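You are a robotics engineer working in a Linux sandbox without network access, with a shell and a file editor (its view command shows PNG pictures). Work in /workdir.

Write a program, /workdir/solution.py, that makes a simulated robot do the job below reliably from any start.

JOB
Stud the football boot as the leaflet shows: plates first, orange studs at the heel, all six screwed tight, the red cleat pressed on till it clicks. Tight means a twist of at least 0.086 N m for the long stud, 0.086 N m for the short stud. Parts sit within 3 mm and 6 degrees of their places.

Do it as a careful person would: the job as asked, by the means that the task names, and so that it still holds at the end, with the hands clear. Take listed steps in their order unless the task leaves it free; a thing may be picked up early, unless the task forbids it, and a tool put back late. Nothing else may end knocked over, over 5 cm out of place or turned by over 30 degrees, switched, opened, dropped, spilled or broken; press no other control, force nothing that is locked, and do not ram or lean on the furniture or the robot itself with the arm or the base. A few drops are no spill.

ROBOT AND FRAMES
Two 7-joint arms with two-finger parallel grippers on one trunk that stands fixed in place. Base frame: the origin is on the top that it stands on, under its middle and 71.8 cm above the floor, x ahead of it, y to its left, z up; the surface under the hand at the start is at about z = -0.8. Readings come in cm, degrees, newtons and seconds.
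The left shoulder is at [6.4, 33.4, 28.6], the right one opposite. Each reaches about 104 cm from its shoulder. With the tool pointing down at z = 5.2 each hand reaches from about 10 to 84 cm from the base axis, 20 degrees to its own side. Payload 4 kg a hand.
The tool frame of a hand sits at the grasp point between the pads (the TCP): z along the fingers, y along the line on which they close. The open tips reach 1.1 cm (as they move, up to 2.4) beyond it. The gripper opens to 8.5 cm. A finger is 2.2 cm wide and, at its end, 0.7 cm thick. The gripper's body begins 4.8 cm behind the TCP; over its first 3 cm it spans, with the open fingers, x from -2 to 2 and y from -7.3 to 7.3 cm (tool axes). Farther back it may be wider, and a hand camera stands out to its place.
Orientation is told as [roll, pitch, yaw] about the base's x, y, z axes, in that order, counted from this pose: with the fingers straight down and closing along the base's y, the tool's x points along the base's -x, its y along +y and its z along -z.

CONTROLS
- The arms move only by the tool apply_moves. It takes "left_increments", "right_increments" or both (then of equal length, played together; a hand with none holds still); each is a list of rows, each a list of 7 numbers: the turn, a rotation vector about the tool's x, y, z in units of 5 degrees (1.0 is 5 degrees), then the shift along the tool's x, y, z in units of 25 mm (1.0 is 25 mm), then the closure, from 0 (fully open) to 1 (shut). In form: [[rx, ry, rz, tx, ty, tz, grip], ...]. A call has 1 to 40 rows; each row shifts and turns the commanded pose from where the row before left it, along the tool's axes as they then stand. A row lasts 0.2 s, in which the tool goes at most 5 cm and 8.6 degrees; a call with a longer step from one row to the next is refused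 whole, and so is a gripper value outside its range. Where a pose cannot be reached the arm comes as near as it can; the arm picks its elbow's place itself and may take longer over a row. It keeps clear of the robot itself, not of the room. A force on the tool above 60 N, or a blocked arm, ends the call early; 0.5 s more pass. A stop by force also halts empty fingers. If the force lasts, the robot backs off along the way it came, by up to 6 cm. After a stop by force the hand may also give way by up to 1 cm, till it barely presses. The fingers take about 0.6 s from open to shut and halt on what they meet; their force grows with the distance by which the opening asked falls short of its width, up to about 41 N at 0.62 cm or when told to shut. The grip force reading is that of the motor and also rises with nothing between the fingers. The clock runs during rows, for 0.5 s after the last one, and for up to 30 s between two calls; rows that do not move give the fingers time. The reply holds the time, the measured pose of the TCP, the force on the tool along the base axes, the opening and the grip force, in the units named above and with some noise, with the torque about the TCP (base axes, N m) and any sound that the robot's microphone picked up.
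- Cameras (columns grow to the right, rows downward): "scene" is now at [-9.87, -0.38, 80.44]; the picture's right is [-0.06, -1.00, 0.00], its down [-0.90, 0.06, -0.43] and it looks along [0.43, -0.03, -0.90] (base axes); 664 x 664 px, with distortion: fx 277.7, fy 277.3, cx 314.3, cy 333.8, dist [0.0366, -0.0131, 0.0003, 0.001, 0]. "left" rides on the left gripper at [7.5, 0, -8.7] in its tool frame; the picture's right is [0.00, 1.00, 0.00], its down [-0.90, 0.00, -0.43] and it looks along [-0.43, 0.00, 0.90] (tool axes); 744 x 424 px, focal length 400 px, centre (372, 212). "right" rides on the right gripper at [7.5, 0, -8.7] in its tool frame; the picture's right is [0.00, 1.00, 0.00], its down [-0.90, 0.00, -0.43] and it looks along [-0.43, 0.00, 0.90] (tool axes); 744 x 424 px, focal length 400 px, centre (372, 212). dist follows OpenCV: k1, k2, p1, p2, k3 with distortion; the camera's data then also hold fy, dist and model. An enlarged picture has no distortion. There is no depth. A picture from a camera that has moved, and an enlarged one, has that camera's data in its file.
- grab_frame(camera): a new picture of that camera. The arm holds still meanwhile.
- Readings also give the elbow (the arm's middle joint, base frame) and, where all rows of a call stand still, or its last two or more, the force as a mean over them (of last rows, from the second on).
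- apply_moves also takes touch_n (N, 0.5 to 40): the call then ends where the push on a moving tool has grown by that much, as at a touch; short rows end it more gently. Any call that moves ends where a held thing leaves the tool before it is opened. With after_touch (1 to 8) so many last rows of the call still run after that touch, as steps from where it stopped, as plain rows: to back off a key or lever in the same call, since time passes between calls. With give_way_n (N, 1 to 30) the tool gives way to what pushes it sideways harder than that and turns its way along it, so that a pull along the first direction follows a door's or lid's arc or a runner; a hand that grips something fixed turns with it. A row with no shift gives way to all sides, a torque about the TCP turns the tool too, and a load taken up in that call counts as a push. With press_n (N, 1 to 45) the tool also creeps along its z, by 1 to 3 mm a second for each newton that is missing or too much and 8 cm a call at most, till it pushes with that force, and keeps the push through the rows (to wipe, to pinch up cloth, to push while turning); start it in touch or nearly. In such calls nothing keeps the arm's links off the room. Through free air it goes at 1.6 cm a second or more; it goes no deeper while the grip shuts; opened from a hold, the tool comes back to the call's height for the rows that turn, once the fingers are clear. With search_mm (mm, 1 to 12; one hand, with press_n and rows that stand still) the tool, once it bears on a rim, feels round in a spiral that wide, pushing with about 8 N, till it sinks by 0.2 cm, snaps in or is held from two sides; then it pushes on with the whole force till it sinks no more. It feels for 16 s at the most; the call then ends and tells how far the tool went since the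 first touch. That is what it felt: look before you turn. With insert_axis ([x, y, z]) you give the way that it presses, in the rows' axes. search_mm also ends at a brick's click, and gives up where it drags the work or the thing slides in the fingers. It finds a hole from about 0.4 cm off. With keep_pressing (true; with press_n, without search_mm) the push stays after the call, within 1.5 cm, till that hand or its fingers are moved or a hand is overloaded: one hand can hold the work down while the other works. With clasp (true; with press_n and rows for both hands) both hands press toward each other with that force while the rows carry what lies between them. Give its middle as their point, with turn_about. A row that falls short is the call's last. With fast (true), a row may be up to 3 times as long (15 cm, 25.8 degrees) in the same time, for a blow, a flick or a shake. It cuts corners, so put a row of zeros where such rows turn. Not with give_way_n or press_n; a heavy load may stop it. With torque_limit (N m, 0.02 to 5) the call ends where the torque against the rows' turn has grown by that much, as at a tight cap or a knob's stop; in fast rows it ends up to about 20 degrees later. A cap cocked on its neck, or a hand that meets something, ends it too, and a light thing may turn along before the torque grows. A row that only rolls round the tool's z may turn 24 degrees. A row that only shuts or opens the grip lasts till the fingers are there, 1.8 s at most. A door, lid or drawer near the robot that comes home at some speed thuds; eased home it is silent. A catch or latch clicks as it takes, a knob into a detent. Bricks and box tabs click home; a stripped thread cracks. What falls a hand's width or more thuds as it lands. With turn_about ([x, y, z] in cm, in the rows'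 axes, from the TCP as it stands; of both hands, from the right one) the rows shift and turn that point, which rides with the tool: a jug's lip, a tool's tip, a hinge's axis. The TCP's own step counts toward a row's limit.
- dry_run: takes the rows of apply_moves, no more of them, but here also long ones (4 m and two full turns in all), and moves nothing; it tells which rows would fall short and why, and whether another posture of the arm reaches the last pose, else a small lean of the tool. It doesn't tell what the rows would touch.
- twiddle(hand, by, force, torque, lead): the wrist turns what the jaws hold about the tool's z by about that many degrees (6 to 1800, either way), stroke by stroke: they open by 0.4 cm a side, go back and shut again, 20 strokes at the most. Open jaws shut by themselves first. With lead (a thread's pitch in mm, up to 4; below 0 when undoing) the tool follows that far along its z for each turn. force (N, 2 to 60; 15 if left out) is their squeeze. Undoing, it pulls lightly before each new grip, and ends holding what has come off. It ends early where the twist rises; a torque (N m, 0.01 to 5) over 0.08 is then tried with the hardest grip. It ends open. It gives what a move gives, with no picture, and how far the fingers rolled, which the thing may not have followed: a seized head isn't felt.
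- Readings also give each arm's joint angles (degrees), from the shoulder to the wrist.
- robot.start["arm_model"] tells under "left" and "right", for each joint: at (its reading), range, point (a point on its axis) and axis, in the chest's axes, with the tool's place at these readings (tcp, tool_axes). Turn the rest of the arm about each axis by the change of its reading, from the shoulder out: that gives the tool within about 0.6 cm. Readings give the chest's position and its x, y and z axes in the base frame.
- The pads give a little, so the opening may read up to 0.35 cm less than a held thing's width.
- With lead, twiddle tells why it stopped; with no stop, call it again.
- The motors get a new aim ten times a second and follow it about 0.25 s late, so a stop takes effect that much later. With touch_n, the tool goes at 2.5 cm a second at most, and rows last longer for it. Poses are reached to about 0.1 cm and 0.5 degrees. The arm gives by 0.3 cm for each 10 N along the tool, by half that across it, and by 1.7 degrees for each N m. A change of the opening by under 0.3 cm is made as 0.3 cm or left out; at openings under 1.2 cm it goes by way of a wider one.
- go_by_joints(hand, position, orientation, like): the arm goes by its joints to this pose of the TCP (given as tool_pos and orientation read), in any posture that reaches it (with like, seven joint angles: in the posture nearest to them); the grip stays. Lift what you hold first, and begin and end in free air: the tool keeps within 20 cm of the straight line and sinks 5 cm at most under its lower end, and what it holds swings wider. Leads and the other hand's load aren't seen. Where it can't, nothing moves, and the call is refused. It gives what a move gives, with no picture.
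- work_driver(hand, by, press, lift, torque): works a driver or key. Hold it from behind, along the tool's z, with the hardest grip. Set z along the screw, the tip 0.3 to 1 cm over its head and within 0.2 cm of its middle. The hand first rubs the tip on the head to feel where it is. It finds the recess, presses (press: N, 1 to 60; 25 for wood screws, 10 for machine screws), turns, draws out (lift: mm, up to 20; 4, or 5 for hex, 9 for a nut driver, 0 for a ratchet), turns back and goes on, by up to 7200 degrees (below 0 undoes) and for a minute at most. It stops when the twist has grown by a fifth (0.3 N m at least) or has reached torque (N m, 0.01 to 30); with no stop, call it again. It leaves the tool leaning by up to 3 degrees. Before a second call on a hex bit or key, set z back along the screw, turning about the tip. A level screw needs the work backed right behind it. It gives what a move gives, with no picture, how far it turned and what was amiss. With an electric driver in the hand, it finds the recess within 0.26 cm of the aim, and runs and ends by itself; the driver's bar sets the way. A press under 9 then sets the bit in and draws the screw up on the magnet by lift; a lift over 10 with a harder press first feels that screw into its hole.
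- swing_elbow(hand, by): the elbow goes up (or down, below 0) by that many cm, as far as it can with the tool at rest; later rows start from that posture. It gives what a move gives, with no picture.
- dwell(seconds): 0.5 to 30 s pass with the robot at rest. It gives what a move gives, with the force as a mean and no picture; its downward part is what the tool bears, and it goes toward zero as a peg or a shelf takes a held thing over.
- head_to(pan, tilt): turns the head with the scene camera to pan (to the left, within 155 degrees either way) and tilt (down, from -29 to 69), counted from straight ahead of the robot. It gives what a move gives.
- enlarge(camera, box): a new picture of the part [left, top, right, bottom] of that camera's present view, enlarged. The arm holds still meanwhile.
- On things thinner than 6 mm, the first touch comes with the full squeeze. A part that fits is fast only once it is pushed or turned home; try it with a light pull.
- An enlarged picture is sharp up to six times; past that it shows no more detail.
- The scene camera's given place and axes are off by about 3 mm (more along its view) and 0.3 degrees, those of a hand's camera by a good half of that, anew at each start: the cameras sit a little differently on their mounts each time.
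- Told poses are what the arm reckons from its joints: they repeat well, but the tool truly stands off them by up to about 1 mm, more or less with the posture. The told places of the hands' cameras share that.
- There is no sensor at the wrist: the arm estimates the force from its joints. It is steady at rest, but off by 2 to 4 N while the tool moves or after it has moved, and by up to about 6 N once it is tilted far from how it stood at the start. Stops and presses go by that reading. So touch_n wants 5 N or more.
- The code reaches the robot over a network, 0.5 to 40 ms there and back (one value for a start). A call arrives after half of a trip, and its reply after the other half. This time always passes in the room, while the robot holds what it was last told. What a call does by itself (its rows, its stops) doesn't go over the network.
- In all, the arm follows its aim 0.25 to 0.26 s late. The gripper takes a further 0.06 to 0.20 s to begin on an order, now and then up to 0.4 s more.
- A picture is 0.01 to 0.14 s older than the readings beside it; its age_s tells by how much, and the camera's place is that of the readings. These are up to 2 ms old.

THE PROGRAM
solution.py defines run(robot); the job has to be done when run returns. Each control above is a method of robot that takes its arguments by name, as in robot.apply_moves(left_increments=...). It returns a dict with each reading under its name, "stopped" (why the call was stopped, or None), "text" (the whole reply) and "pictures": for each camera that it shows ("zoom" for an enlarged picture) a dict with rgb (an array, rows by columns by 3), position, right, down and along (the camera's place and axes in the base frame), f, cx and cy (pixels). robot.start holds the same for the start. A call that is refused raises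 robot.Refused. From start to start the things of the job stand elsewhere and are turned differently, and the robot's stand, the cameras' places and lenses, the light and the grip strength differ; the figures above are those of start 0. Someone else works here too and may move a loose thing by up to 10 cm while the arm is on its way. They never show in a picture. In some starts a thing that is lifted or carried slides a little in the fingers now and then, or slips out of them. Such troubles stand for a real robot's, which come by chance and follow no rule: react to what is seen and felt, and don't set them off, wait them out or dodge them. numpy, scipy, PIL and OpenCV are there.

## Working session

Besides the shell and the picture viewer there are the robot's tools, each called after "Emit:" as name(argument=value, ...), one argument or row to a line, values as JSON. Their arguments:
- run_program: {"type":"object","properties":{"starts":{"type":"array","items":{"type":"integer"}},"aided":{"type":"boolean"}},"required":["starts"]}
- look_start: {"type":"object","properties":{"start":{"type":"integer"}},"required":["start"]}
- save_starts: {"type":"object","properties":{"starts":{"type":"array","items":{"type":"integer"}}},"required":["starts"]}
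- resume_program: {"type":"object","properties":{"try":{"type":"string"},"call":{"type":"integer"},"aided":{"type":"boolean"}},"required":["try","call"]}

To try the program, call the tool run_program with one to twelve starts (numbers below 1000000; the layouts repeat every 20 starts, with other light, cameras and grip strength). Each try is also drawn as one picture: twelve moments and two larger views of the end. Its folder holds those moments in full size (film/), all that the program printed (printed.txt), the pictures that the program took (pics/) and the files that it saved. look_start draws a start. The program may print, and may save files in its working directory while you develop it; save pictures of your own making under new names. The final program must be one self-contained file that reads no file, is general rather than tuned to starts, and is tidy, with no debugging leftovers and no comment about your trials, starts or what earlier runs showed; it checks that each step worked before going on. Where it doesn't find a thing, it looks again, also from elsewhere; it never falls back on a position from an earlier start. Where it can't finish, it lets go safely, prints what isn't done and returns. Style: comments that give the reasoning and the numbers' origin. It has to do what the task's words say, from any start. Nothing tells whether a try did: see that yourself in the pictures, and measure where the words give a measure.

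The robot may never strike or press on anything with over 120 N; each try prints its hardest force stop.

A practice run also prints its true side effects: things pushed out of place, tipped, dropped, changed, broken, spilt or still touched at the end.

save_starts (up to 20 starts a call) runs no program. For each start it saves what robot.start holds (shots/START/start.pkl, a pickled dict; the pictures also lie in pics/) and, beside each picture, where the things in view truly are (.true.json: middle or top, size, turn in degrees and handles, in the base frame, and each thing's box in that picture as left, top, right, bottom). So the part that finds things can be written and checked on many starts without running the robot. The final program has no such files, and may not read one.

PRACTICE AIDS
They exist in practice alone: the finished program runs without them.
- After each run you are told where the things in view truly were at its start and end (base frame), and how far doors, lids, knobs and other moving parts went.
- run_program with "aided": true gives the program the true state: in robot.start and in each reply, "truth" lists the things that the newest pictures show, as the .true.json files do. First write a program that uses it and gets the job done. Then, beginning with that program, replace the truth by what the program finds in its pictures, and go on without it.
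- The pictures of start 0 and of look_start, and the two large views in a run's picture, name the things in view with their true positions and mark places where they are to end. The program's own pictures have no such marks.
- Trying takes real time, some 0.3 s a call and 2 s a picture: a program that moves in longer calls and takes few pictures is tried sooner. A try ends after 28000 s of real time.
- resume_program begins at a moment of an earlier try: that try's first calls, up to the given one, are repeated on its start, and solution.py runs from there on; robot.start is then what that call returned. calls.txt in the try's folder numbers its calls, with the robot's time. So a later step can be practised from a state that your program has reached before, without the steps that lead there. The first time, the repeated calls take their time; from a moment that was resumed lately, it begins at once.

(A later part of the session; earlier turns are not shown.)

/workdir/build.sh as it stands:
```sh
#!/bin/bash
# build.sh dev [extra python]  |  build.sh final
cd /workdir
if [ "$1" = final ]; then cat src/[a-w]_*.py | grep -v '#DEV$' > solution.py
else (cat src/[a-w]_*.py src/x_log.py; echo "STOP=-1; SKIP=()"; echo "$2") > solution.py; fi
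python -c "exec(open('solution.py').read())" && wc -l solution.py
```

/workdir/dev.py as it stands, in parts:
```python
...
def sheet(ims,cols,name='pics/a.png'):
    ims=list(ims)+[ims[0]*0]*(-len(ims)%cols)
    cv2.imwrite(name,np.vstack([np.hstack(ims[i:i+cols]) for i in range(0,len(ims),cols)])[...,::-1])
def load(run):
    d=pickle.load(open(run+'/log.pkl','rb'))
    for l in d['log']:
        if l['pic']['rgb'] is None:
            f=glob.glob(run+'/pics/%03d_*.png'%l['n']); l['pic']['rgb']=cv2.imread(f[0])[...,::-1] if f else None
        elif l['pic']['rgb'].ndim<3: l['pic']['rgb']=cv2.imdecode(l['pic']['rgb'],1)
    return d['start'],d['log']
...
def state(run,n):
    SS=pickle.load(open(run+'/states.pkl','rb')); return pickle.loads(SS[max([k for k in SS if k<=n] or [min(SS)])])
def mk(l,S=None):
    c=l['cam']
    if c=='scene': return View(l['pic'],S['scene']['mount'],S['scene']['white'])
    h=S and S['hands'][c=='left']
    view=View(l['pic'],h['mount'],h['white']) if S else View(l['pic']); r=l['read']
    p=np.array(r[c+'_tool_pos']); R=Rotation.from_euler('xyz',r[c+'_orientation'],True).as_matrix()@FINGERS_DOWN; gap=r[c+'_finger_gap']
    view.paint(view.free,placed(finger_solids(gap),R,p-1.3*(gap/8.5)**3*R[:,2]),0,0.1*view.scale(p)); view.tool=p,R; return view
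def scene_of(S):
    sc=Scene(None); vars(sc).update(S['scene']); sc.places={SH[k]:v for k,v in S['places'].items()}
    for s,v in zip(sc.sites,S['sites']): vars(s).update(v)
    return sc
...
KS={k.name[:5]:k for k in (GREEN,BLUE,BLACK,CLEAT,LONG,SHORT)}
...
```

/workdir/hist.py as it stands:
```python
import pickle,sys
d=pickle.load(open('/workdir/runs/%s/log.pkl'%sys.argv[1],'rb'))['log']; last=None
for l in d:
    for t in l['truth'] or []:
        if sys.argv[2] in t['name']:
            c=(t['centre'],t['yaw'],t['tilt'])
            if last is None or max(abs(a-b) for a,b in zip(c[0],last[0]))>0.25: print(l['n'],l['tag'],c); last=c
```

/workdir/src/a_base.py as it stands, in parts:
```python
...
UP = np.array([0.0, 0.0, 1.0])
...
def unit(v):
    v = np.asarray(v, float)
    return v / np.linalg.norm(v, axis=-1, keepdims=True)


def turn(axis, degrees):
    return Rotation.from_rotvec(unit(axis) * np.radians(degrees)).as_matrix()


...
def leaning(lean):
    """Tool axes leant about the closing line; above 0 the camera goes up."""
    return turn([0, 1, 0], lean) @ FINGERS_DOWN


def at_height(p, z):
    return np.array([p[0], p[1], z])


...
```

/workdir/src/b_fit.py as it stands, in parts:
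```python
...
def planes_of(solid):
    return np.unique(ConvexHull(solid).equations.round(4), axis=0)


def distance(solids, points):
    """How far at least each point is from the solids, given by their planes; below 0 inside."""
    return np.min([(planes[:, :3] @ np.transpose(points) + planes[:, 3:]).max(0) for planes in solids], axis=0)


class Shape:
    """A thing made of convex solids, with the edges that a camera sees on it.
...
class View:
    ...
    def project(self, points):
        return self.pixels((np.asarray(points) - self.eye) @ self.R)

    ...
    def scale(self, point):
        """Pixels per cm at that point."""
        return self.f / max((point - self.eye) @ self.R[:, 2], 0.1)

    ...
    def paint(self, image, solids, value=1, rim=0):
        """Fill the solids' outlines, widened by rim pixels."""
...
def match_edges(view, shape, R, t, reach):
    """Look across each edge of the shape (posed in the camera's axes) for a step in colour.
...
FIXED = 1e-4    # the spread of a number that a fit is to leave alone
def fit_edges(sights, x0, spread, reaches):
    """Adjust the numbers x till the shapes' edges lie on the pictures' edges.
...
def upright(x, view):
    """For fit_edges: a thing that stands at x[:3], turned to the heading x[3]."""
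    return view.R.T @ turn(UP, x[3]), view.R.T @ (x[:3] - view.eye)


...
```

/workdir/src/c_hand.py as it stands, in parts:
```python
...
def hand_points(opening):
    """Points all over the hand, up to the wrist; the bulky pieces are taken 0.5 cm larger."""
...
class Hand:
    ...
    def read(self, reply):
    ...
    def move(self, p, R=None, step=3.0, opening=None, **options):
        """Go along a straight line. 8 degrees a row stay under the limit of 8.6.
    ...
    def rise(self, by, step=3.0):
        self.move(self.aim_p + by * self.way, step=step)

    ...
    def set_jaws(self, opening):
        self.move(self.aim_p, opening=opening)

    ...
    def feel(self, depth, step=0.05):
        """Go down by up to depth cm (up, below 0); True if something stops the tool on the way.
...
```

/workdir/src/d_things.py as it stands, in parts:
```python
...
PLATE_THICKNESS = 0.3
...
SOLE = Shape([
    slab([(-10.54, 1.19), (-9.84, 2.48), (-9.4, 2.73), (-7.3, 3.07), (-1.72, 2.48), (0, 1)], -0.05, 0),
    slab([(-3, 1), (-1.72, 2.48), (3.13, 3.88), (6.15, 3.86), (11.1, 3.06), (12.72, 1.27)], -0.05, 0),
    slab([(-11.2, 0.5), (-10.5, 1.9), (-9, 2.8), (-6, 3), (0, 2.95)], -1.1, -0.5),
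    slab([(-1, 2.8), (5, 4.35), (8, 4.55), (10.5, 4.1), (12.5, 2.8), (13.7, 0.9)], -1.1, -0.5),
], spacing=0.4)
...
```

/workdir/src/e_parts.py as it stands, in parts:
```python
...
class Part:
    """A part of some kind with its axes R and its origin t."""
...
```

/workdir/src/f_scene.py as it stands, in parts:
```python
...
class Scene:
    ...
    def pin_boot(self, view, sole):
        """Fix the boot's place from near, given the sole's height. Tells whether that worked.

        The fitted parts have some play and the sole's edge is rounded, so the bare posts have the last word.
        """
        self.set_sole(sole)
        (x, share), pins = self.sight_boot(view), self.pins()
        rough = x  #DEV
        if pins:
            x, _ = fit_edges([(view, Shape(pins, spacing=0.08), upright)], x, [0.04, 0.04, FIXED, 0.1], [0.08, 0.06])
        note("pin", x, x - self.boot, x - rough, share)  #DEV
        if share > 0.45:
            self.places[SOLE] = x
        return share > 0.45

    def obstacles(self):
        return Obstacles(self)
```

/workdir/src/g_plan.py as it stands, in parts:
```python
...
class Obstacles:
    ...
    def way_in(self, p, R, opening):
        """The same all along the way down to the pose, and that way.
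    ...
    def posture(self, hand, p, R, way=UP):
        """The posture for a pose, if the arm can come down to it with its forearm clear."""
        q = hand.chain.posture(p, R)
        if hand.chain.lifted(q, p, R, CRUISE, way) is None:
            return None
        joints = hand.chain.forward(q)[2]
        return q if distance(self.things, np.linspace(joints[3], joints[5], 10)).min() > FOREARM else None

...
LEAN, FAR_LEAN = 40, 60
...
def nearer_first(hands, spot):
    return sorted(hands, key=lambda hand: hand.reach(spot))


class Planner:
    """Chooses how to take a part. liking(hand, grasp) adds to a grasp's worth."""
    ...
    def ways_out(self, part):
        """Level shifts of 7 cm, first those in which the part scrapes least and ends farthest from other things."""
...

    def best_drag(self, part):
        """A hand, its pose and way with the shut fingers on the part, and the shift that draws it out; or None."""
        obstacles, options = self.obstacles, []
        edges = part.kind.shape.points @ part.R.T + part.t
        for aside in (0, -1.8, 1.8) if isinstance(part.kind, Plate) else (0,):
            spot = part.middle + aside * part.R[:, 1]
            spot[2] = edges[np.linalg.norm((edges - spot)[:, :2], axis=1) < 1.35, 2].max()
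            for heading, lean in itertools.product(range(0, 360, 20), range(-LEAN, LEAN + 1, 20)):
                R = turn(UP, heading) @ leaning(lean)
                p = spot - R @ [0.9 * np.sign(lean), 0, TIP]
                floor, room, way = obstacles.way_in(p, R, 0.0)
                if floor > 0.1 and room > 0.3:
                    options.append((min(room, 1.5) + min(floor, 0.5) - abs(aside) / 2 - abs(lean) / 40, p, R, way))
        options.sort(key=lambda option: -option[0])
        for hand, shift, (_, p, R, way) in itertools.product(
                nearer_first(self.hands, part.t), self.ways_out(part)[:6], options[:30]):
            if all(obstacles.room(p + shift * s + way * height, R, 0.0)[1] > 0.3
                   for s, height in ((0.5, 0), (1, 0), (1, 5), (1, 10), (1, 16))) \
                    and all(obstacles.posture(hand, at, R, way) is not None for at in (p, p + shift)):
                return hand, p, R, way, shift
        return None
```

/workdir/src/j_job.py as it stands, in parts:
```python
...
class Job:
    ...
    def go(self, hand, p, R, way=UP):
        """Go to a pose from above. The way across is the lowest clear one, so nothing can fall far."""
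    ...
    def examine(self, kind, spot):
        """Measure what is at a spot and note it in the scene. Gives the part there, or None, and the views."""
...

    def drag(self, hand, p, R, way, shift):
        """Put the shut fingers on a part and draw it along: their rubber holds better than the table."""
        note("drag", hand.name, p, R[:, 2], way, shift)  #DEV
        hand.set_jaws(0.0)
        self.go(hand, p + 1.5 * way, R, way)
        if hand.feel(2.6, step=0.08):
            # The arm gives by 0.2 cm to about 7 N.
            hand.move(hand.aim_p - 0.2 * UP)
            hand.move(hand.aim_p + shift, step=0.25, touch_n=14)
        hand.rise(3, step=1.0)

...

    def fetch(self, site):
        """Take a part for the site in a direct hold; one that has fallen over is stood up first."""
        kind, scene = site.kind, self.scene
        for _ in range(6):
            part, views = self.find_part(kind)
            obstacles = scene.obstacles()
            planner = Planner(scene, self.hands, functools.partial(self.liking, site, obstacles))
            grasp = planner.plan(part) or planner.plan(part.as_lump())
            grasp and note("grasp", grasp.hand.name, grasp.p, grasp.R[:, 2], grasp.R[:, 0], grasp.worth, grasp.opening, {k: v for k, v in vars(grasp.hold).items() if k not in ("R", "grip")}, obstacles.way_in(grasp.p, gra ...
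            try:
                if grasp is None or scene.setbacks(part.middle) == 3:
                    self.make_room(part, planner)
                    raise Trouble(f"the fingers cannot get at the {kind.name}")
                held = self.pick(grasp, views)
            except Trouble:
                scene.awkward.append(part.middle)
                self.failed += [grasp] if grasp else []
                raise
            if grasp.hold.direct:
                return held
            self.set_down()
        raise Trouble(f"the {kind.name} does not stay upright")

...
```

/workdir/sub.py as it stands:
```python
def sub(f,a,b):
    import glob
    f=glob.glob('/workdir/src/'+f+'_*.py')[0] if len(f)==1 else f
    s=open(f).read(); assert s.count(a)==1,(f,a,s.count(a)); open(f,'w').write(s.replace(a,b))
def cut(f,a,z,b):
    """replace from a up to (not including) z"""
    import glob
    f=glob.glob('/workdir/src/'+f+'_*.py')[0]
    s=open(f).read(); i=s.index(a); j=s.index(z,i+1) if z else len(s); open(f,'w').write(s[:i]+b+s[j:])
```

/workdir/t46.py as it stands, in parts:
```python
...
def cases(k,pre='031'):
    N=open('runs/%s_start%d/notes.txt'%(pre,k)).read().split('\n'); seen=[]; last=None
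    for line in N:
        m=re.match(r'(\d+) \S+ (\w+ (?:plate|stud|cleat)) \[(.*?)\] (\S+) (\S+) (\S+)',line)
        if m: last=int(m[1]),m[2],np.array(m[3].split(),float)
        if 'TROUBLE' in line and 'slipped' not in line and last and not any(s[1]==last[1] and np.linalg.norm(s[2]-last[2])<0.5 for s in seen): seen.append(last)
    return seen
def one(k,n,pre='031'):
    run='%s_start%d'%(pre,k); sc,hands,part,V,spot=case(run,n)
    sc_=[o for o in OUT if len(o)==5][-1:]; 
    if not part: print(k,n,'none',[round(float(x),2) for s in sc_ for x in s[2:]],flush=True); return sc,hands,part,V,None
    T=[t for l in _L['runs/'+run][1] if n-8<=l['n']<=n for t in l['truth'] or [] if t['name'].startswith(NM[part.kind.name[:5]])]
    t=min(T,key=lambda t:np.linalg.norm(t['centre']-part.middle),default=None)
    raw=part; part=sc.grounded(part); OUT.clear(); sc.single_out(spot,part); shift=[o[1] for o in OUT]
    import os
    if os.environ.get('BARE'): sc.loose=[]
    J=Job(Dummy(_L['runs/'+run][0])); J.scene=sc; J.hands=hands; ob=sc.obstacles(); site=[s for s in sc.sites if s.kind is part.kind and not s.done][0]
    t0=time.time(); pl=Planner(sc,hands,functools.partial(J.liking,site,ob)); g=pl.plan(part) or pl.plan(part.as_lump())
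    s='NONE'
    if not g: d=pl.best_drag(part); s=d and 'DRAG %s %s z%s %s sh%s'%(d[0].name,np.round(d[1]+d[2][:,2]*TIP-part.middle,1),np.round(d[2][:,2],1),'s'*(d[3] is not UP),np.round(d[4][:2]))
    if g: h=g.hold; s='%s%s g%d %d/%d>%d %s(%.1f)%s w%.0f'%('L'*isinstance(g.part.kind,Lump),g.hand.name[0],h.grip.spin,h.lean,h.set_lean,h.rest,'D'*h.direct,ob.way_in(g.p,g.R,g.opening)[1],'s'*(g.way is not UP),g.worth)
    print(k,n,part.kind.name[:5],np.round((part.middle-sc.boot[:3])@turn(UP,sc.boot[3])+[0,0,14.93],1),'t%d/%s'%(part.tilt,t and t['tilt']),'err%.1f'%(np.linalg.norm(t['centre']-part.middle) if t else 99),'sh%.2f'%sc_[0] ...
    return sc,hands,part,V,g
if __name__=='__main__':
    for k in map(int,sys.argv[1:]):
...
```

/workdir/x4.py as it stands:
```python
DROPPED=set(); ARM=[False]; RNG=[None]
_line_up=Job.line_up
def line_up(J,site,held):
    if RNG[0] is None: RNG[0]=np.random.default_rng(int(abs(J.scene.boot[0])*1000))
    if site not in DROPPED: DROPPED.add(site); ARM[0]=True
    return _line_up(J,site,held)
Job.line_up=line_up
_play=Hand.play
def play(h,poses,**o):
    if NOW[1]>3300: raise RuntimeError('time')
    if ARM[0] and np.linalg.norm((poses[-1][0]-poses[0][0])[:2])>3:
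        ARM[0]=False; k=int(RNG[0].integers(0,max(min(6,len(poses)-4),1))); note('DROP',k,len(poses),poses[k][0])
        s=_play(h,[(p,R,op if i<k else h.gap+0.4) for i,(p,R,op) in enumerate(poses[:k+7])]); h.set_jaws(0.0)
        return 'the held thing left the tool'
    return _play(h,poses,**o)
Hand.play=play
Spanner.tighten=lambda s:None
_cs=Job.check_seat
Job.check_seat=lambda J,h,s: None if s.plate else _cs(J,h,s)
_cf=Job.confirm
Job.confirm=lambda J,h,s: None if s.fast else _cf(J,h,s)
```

```bash
cd /workdir && cat > t52.py <<'E'
exec(open('dev.py').read())
def note(*a): pass
def vec(s): return np.array(s.split(),float)
out=[]
for run in sys.argv[1:]:
    st,L=load(run); N=open(run+'/notes.txt').read().split('\n')
    for l in L:
        if not l['tag'].startswith(('hover','check')) or l['cam']=='scene': continue
        P=[x for x in N if x.startswith('%d '%l['n']) and ' pin ' in x]
        if not P: continue
        a=re.findall(r'\[(.*?)\]',P[0]); x=vec(a[0]); share=float(P[0].split()[-1])
        S=state(run,l['n']); sc=scene_of(S); v=mk(l,S); kind=KS[l['tag'][6:11]]
        sc.places[SOLE]=x
        if l['tag'].startswith('hover'):
            H=[y for y in N if y.startswith('%d '%l['n']) and 'in hand' in y][0]; m=vec(re.findall(r'\[(.*?)\]',H)[1])
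            part=Part(kind,turn(UP,x[3]),m-kind.height/2*UP); v.paint(v.free,part.solids,0,0.1*v.scale(m))
        pins=sc.pins()
        if not pins: continue
        _,s=fit_edges([(view:=v,Shape(pins,spacing=0.08),upright)],x,[0.04,0.04,FIXED,0.1],[0.08,0.06])
        m=match_edges(v,Shape(pins,spacing=0.08),*upright(x,v),0.06)
        out.append((round(float(s[0]),2),0 if m is None else round(float(m[3].sum()),1),share,run[-8:],l['n'],l['tag']))
o=[x for x in out if x[0]==x[0]]
print(len(out),len(o),np.percentile([x[0] for x in o],[1,5,25,50]))
for x in sorted(o)[:14]: print(x)
print(sorted(x[2] for x in out)[:12])
E
python t52.py runs/028_start{0,102,104,105,106} > o1.txt & python t52.py runs/028_start{108,111,112,118,119} runs/032_start118 > o2.txt; wait; cat o1.txt o2.txt
```

```text
125 123 [0.504 0.576 0.74  0.78 ]
(0.0, 3.9, 0.19, 'start104', 1126, 'check short stud')
(0.5, 3.9, 0.73, 'start102', 425, 'hover long stud')
(0.52, 4.1, 0.77, '8_start0', 1338, 'hover short stud')
(0.52, 7.4, 0.64, '8_start0', 415, 'check long stud')
(0.52, 7.8, 0.75, 'start104', 855, 'check short stud')
(0.55, 5.3, 0.65, 'start106', 365, 'check long stud')
(0.57, 3.9, 0.73, 'start102', 468, 'hover long stud')
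(0.63, 3.8, 0.71, 'start104', 1133, 'check short stud')
(0.64, 4.1, 0.64, 'start106', 477, 'hover long stud')
(0.66, 3.9, 0.81, 'start106', 949, 'check short stud')
(0.67, 4.1, 0.73, '8_start0', 570, 'hover long stud')
(0.67, 6.8, 0.78, 'start105', 379, 'check long stud')
(0.68, 3.9, 0.83, 'start105', 1118, 'check short stud')
(0.68, 7.2, 0.69, 'start106', 445, 'check long stud')
[0.19, 0.61, 0.64, 0.64, 0.65, 0.65, 0.66, 0.66, 0.66, 0.67, 0.67, 0.67]
110 106 [0.023 0.58  0.73  0.79 ]
(0.0, 1.7, 0.43, 'start118', 162, 'hover green plate')
(0.02, 1.4, 0.42, 'start118', 172, 'hover green plate')
(0.08, 7.1, 0.29, 'start118', 217, 'hover green plate')
(0.12, 7.3, 0.34, 'start118', 211, 'hover green plate')
(0.22, 5.5, 0.39, 'start119', 1952, 'check short stud')
(0.58, 7.9, 0.72, 'start111', 123, 'hover blue plate')
(0.58, 10.4, 0.69, 'start112', 764, 'hover short stud')
(0.65, 2.3, 0.79, 'start111', 520, 'check long stud')
(0.65, 16.9, 0.82, 'start111', 186, 'check black plate')
(0.67, 6.0, 0.72, 'start108', 654, 'check long stud')
(0.67, 6.1, 0.76, 'start111', 432, 'check long stud')
(0.67, 6.5, 0.65, 'start112', 430, 'check long stud')
(0.67, 7.8, 0.8, 'start111', 937, 'hover short stud')
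(0.68, 2.3, 0.78, 'start111', 601, 'check long stud')
[0.29, 0.34, 0.39, 0.42, 0.43, 0.52, 0.52, 0.52, 0.53, 0.64, 0.65, 0.65]
```

```bash
cd /workdir && python - <<'E'
from sub import *
cut('f','''        if pins:
            x, _ = fit_edges''','''    def obstacles(self):''','''        # A true fit bears out 0.6 of all edges and half of the posts' (nan if none are in sight), or more.
        found = share > 0.45
        if pins:
            x, shares = fit_edges([(view, Shape(pins, spacing=0.08), upright)], x,
                                  [0.04, 0.04, FIXED, 0.1], [0.08, 0.06])
            found &= not shares[0] < 0.25
        note("pin", x, x - self.boot, x - rough, share)  #DEV
        if found:
            self.places[SOLE] = x
        return found

''')
cut('g','    def best_drag(self, part):',None,'''    def poses_behind(self, part, shift):
        """Poses and ways that put the shut fingers behind the part or its rib, the roomiest first."""
        body, options = [planes_of(solid) for solid in part.solids], []
        for heading, lean, height in itertools.product(
                range(0, 360, 20), range(-LEAN, FAR_LEAN + 1, 20), (0.1, PLATE_THICKNESS + 0.3)):
            R = turn(UP, heading) @ leaning(lean)
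            points = hand_points(0.0) @ R.T
            lowest = points[:, 2].min()
            p = at_height(part.middle - points[points[:, 2] < lowest + 0.3].mean(0), part.bottom + height - lowest)
            while distance(body, points + p).min() < 0.25:
                p = p - 0.2 * unit(shift)
            floor, room, way = self.obstacles.way_in(p, R, 0.0)
            if floor > 0 and room > 0.2:
                options.append((min(room, 1.5) + height - abs(lean) / 60, p, R, way))
        return [option[1:] for option in sorted(options, key=lambda option: -option[0])]

    def pushes(self, part):
        """For each way out in turn: a hand, its pose and way behind the part, and the shift."""
        obstacles = self.obstacles
        for shift in self.ways_out(part)[:8]:
            for hand, (p, R, way) in itertools.product(nearer_first(self.hands, part.t), self.poses_behind(part, shift)):
                if all(obstacles.room(p + shift * s + way * height, R, 0.0)[1] > 0.2
                       for s, height in ((0.3, 0), (0.6, 0), (1, 0), (1, 5), (1, 10), (1, 16))) \\
                        and all(obstacles.posture(hand, at, R, way) is not None for at in (p, p + shift)):
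                    yield hand, p, R, way, shift
                    break
''')
E
cat t48.py; grep -n "cases\|031" hist.py | head -3; for k in 118 201 202 205 207 211 214 219; do echo 031 $k $(grep -h "Not done" runs/031_start$k/printed.txt | sed 's/.*Not done/ND/' | cut -c1-80| tr '\n' ' '); done;  for k in 118 201 203 205 206 209 211 219; do echo 032 $k $(grep -h "Not done" runs/032_start$k/printed.txt | sed 's/.*Not done/ND/'| cut -c1-80| tr '\n' ' '); done
python - <<'E'
exec(open('t46.py').read().replace("__main__","x"))
for pre,ks in(('031',(118,201,202,205,207,211,214,219)),('032',(118,201,203,205,206,209,211,219))):
    for k in ks: print(pre,k,[(n,a[:5]) for n,a,_ in cases(k,pre)])
E
```

```text
exec(open('t46.py').read().split("if __name__")[0])
for k,n in eval(sys.argv[1]): one(k,n)
031 118 ND: the green plate (the fingers cannot get at the green plate). ND: the black plate (no loose black plate is to be seen). ND: the first long stud on the black plate (its plate is missing). ND: the second long stud on the black plate (its plate is missing). ND: the first short stud on the green plate (its plate is missing). ND: the second short stud on the green plate (its plate is missing).
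031 201
031 202
031 205 ND: the green plate (no loose green plate is to be seen). ND: the black plate (the fingers cannot get at the black plate). ND: the first long stud on the black plate (its plate is missing). ND: the second long stud on the black plate (its plate is missing). ND: the first short stud on the green plate (its plate is missing). ND: the second short stud on the green plate (its plate is missing).
031 207 ND: the red cleat (no loose red cleat is to be seen).
031 211 ND: the black plate (the fingers cannot get at the black plate). ND: the first long stud on the black plate (its plate is missing). ND: the second long stud on the black plate (its plate is missing).
031 214
031 219 ND: the green plate (no loose green plate is to be seen). ND: the black plate (the fingers cannot get at the black plate). ND: the first long stud on the black plate (its plate is missing). ND: the second long stud on the black plate (its plate is missing). ND: the first short stud on the green plate (its plate is missing). ND: the second short stud on the green plate (its plate is missing).
032 118 ND: the black plate (the left hand cannot reach [48.5 0.5 48. ]).
032 201 ND: the green plate (the left hand cannot reach [44.4 -4.2 48. ]). ND: the black plate (the left hand cannot reach [44.4 -4.2 48. ]).
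032 203 ND: the black plate (the left hand cannot reach [41.3 -3.3 48. ]).
032 205 ND: the green plate (the fingers cannot get at the green plate).
032 206 ND: the black plate (the left hand cannot reach [47.5 -6.1 48. ]).
032 209 ND: the green plate (the left hand cannot reach [38. -8.4 48. ]). ND: the blue plate (the left hand cannot reach [52.1 -8. 48. ]).
032 211 ND: the green plate (the left hand cannot reach [48.3 0.5 48. ]). ND: the blue plate (the left hand cannot reach [48.3 0.5 48. ]). ND: the black plate (the fingers cannot get at the black plate).
032 219 ND: the blue plate (the left hand cannot reach [47. -0.7 48. ]).
031 118 [(98, 'green'), (283, 'black'), (387, 'green'), (586, 'black')]
031 201 [(244, 'blue '), (400, 'black'), (465, 'black'), (533, 'black'), (604, 'black'), (658, 'black'), (726, 'black'), (795, 'black'), (1200, 'short'), (1277, 'short'), (1382, 'short'), (1531, 'short')]
031 202 [(532, 'long '), (802, 'short'), (818, 'short'), (1024, 'short')]
031 205 [(117, 'green'), (144, 'green'), (201, 'green'), (245, 'green'), (346, 'black'), (423, 'green'), (758, 'red c')]
031 207 [(317, 'black'), (449, 'red c'), (1252, 'short')]
031 211 [(282, 'black'), (689, 'short')]
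031 214 []
031 219 [(98, 'green'), (319, 'black'), (390, 'green')]
032 118 [(93, 'green'), (341, 'black'), (358, 'black'), (367, 'black'), (376, 'black'), (386, 'black'), (404, 'black')]
032 201 [(95, 'black'), (104, 'green'), (273, 'black'), (285, 'black'), (300, 'black'), (326, 'black'), (345, 'black'), (354, 'black')]
032 203 [(114, 'black'), (123, 'green'), (199, 'blue '), (341, 'black'), (380, 'black'), (390, 'black'), (403, 'green'), (460, 'black')]
032 205 [(69, 'green'), (118, 'black'), (131, 'green')]
032 206 [(300, 'black'), (315, 'black'), (330, 'black'), (340, 'black'), (358, 'black')]
032 209 [(106, 'black'), (116, 'green'), (135, 'green'), (170, 'blue '), (291, 'green')]
032 211 [(65, 'green'), (111, 'blue '), (219, 'blue '), (228, 'black'), (238, 'black'), (259, 'black')]
032 219 [(101, 'black'), (195, 'blue '), (265, 'black')]
```

```bash
cd /workdir && python - <<'E'
from sub import *
cut('j','    def drag(self, hand, p, R, way, shift):','    def fetch(self, site):','''    def push(self, hand, p, R, way, shift):
        """Put the shut fingers down behind a part and push it along, till it meets something at the latest."""
        note("push", hand.name, p, R[:, 2], way, shift)  #DEV
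        hand.set_jaws(0.0)
        self.go(hand, p + 1.5 * way, R, way)
        if hand.feel(1.7, step=0.08):
            hand.rise(0.05)
        hand.move(hand.aim_p + shift, step=0.25, touch_n=12)
        note("pushed", hand.p - p)  #DEV
        hand.rise(3, step=1.0)

    def make_room(self, part, planner):
        """First see from near what really lies around a part that cannot be got; then push it away, anew each time."""
        setbacks = self.scene.setbacks(part.middle)
        if not setbacks:
            for kind, spot in list(self.scene.loose):
                if np.linalg.norm(spot - part.middle) < 3 + 2 * kind.radius:
                    self.examine(kind, spot)
        elif pushes := list(itertools.islice(planner.pushes(part), setbacks)):
            self.push(*pushes[-1])

''')
sub('t46.py','d=pl.best_drag(part)','d=next(pl.pushes(part),None)')
sub('t48.py','for k,n in eval(sys.argv[1]): one(k,n)','for a in eval(sys.argv[1]): one(*a)')
E
python t48.py "[(118,98),(118,283),(118,387),(205,346),(205,423),(211,282),(219,98),(219,319)]" > o1.txt 2>&1 &
python t48.py "[(205,131,'032'),(205,318,'032'),(211,228,'032'),(211,259,'032'),(201,273,'032'),(201,345,'032'),(203,341,'032'),(209,135,'032'),(206,300,'032'),(118,341,'032')]" > o2.txt 2>&1; wait; cat o1.txt o2.txt
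```

```text
118 98 green [-8.5  4.   2.5] t0/0 err0.3 sh0.78 bot1.7 d1.4 [] l g0 -30/0>0 D(0.3)s w12 0s
118 283 black [-11.2   0.1   1.7] t23/24 err0.1 sh0.77 bot-0.1 d2.2 [] DRAG left [-3.9 -0.1 -0.5] z[-0.3 -0.6 -0.8] s sh[ 7. -1.] 2s
118 387 green [-7.7  4.5  2.5] t0/0 err0.3 sh0.80 bot1.7 d1.4 [] l g0 -30/0>0 D(0.3)s w12 0s
205 346 black [-17.9   1.    2.5] t0/0 err0.1 sh0.73 bot2.0 d8.4 [] None 3s
205 423 none [166.96, 0.21, 0.76]
211 282 black [-12.1   3.7   0.6] t178/180 err0.0 sh0.92 bot-0.2 d3.1 [] DRAG left [-4.9  1.   0.6] z[-0.3 -0.6 -0.8]  sh[ 7. -2.] 2s
219 98 green [-12.    3.3   0.6] t179/None err99.0 sh0.91 bot-0.1 d3.0 [] None 3s
219 319 black [-12.7   2.8   1.3] t0/0 err0.3 sh0.73 bot0.9 d3.7 [] DRAG left [ 1.1 -1.9  0.6] z[-0.3 -0.6 -0.8] s sh[-5.  4.] 1s
205 131 green [-11.4  -1.4   0.5] t0/0 err0.0 sh0.86 bot0.2 d2.4 [] None 3s
205 318 green [-11.3  -1.6   0.5] t0/0 err0.1 sh0.54 bot0.1 d2.3 [] None 3s
211 228 none [46.55, 0.21, 0.31]
211 259 black [ 6.6 18.   2.8] t96/0 err26.1 sh0.48 bot0.4 d1.0 [] None 4s
201 273 black [ 6.9 -5.4  0.3] t81/178 err20.6 sh0.58 bot-1.1 d-0.3 [] None 2s
201 345 none [26.56, 0.02, 0.15]
203 341 black [-2.1 13.1  0.5] t0/1 err0.2 sh0.92 bot0.0 d4.5 [] l g0 0/0>0 D(2.2) w20 0s
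209 135 green [-20.5   7.4   1.4] t172/173 err0.1 sh0.94 bot0.5 d11.2 [] None 3s
206 300 none [169.51, 0.24, 1.0]
118 341 none [169.54, 0.26, 0.91]
```

```bash
cd /workdir && cat > t53.py <<'E'
exec(open('t46.py').read().split("if __name__")[0])
ims=[]
for a in eval(sys.argv[1]):
    sc,hands,part,V,g=one(*a); pl=Planner(sc,hands,None); ob=pl.obstacles
    print('  boot',np.round(sc.boot,1),'part',np.round(part.middle,1),[(k.name[:5],np.round(s,0).tolist()) for k,s in sc.loose if np.linalg.norm(s-part.middle)<12])
    for shift in pl.ways_out(part)[:8:2]:
        P=pl.poses_behind(part,shift)
        ok=[(p,R,way) for p,R,way in P if all(ob.room(p+shift*s+way*h,R,0.0)[1]>0.2 for s,h in((0.3,0),(0.6,0),(1,0),(1,5),(1,10),(1,16)))]
        print('   ',np.round(shift[:2]),len(P),len(ok),[sum(ob.posture(h,p,R,w) is not None for p,R,w in P) for h in hands])
    v=sc.views[1]; c=v.project(part.middle); s=v.scale(part.middle); h=int(18*s)
    im=cv2.getRectSubPix(v.rgb,(2*h,2*h),tuple(map(float,c))); im=cv2.resize(im,(400,400)); cv2.circle(im,(200,200),3,(255,0,0),-1); ims.append(im)
sheet(ims,4)
E
python t53.py "[(205,346),(219,98),(205,131,'032'),(209,135,'032')]"
```

```text
205 346 black [-17.9   1.    2.5] t0/0 err0.1 sh0.73 bot2.0 d8.4 [] None 3s
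  boot [ 24.5   1.   14.8 260.4] part [28.4 18.4  2.4] [('green', [25.0, 20.0, 2.0]), ('long ', [33.0, 26.0, 1.0]), ('long ', [24.0, 26.0, 1.0])]
    [ 7. -2.] 0 0 [0, 0]
    [ 6. -4.] 0 0 [0, 0]
    [ 5. -4.] 0 0 [0, 0]
    [ 4. -5.] 0 0 [0, 0]
219 98 green [-12.    3.3   0.6] t179/None err99.0 sh0.91 bot-0.1 d3.0 [] None 3s
  boot [ 25.4   7.2  14.7 271.6] part [28.3 19.3  0.3] [('black', [29.0, 25.0, 2.0])]
    [7. 0.] 3 0 [0, 0]
    [-7.  0.] 39 0 [20, 27]
    [ 7. -2.] 4 0 [0, 0]
    [ 6. -4.] 0 0 [0, 0]
205 131 green [-11.4  -1.4   0.5] t0/0 err0.0 sh0.86 bot0.2 d2.4 [] None 2s
  boot [ 24.5   1.   14.9 260.4] part [25.1 12.4  0.5] [('black', [28.0, 18.0, 2.0])]
    [7. 0.] 10 0 [0, 0]
    [ 7. -1.] 13 0 [1, 0]
    [ 7. -2.] 15 0 [2, 0]
    [7. 1.] 4 0 [0, 0]
209 135 green [-20.5   7.4   1.4] t172/173 err0.1 sh0.94 bot0.5 d11.2 [] None 3s
  boot [ 30.5   0.5  13.9 269.6] part [38.  21.   0.4] [('blue ', [38.0, 26.0, 2.0]), ('black', [36.0, 16.0, 2.0]), ('short', [49.0, 24.0, -0.0])]
    [ 7. -1.] 49 0 [36, 29]
    [7. 0.] 27 0 [24, 25]
    [ 6. -4.] 0 0 [0, 0]
    [ 5. -4.] 0 0 [0, 0]
```

View /workdir/pics/a.png

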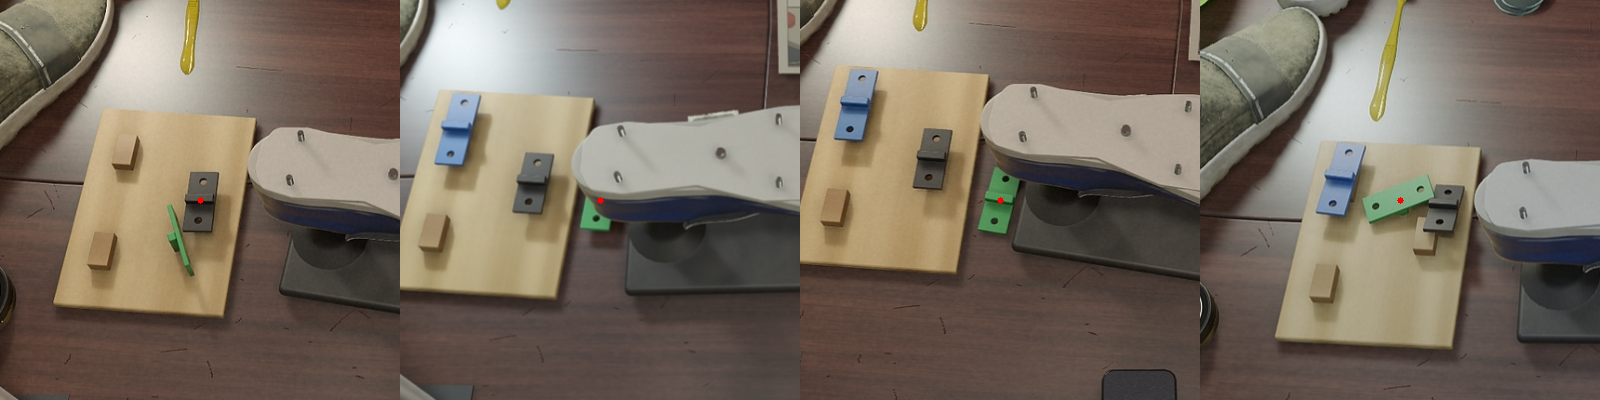

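```bash
cd /workdir && BARE=1 python t53.py "[(219,98),(205,131,'032'),(205,318,'032'),(211,282),(118,283)]"; grep " loose " runs/032_start205/notes.txt | tail -2; python t53.py "[(205,318,'032'),(219,390)]"
```

```text
219 98 green [-12.    3.3   0.6] t179/None err99.0 sh0.91 bot-0.1 d3.0 [] None 5s
  boot [ 25.4   7.2  14.7 271.6] part [28.3 19.3  0.3] []
    [7. 0.] 12 4 [0, 3]
    [-7.  0.] 57 0 [20, 36]
    [ 7. -2.] 16 4 [0, 3]
    [ 6. -4.] 0 0 [0, 0]
205 131 green [-11.4  -1.4   0.5] t0/0 err0.0 sh0.86 bot0.2 d2.4 [] DRAG left [-2.  -0.4  0.6] z[-0.3 -0.6 -0.8] s sh[ 7. -1.] 1s
  boot [ 24.5   1.   14.9 260.4] part [25.1 12.4  0.5] []
    [7. 0.] 16 2 [0, 1]
    [ 7. -1.] 19 3 [1, 1]
    [7. 1.] 8 3 [0, 1]
    [-7.  2.] 7 4 [0, 1]
205 318 green [-11.3  -1.6   0.5] t0/0 err0.1 sh0.54 bot0.1 d2.3 [] DRAG left [-2.  -0.4  0.6] z[-0.3 -0.6 -0.8] s sh[ 7. -1.] 1s
  boot [ 24.6   1.   14.9 259.6] part [25.  12.4  0.5] []
    [7. 0.] 16 2 [0, 1]
    [ 7. -1.] 22 3 [2, 1]
    [ 7. -2.] 23 3 [2, 1]
    [-7.  2.] 7 4 [0, 1]
211 282 black [-12.1   3.7   0.6] t178/180 err0.0 sh0.92 bot-0.2 d3.1 [] DRAG left [-5.4 -0.7  0.6] z[-0.3 -0.6 -0.8] s sh[7. 0.] 1s
  boot [ 26.1   8.3  13.9 263.5] part [31.1 19.9 -0.4] []
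    [ 7. -1.] 15 5 [0, 6]
    [ 7. -2.] 15 5 [0, 6]
    [7. 1.] 8 5 [0, 2]
    [-7.  1.] 47 2 [18, 40]
118 283 black [-11.2   0.1   1.7] t23/24 err0.1 sh0.77 bot-0.1 d2.2 [] DRAG left [-3.9 -0.1 -0.5] z[-0.3 -0.6 -0.8] s sh[ 7. -1.] 1s
  boot [ 26.3   8.2  14.2 270.7] part [26.3 19.4  1. ] []
    [ 7. -1.] 13 4 [0, 2]
    [0. 7.] 0 0 [0, 0]
    [-2.  7.] 0 0 [0, 0]
    [1. 7.] 0 0 [0, 0]
343 656s loose [('red c', 34.9, -28.3, 1.2), ('long ', 37.0, -23.9, 0.6), ('long ', 22.5, -32.0, 1.2), ('short', 16.9, -28.1, 1.2), ('short', 31.9, -33.0, 1.2), ('short', 25.8, -30.2, 1.2), ('short', 19.1, -18.6, 1.2), ('green', 24.3, 12.6, 0.6), ('long ', 32.7, 25.8, 1.2), ('long ', 23.5, 26.0, 1.2), ('long ', 26.9, 18.3, 1.2), ('long ', 30.9, 50.7, 0.6), ('long ', 56.2, 42.2, 0.6), ('short', 44.8, 21.6, 0.6), ('short', 32.2, 50.6, 0.6), ('short', 35.8, 50.4, 0.6), ('short', 58.4, 21.6, 0.6), ('short', 50.2, 21.7, 0.6)]
354 674s loose [('red c', 34.9, -28.3, 1.2), ('long ', 37.0, -23.9, 0.6), ('long ', 22.5, -32.0, 1.2), ('short', 31.9, -33.0, 1.2), ('short', 16.9, -28.0, 1.2), ('short', 25.8, -30.2, 1.2), ('short', 19.1, -18.6, 1.2), ('green', 24.3, 12.6, 0.6), ('long ', 32.7, 25.9, 1.2), ('long ', 26.9, 18.6, 1.2), ('long ', 24.1, 26.0, 1.2), ('long ', 30.9, 50.8, 0.6), ('long ', 56.0, 42.3, 0.6), ('short', 44.8, 21.6, 0.6), ('short', 32.2, 50.6, 0.6), ('short', 35.8, 50.4, 0.6), ('short', 58.4, 21.6, 0.6), ('short', 50.1, 21.7, 0.6)]
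205 318 green [-11.3  -1.6   0.5] t0/0 err0.1 sh0.54 bot0.1 d2.3 [] None 4s
  boot [ 24.6   1.   14.9 259.6] part [25.  12.4  0.5] [('long ', [27.0, 18.0, 1.0])]
    [7. 0.] 12 0 [0, 1]
    [ 7. -1.] 17 0 [2, 1]
    [ 7. -2.] 18 0 [2, 1]
    [-7.  2.] 2 0 [0, 0]
219 390 none [93.27, 0.29, 0.26]Traceback (most recent call last):
  File "/workdir/t53.py", line 5, in <module>
    print('  boot',np.round(sc.boot,1),'part',np.round(part.middle,1),[(k.name[:5],np.round(s,0).tolist()) for k,s in sc.loose if np.linalg.norm(s-part.middle)<12])
                                                       ^^^^^^^^^^^
AttributeError: 'NoneType' object has no attribute 'middle'
```

```bash
cd /workdir && python - <<'E'
from sub import *
cut('j','    def make_room(self, part, planner):','    def fetch(self, site):','''    def make_room(self, part, planner):
        """Push away a part that cannot be got, in another way each time.

        The first time, and where no push seems possible, see from near what really lies around it.
        """
        pushes = list(itertools.islice(planner.pushes(part), self.scene.setbacks(part.middle)))
        if pushes:
            return self.push(*pushes[-1])
        for kind, spot in list(self.scene.loose):
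            if np.linalg.norm(spot - part.middle) < 7 + kind.radius:
                self.examine(kind, spot)

''')
sub('g','self.ways_out(part)[:8]','self.ways_out(part)[:12]')
E
./build.sh dev "$(cat x4.py); STOP=2"
```

```text
2308 solution.py
```

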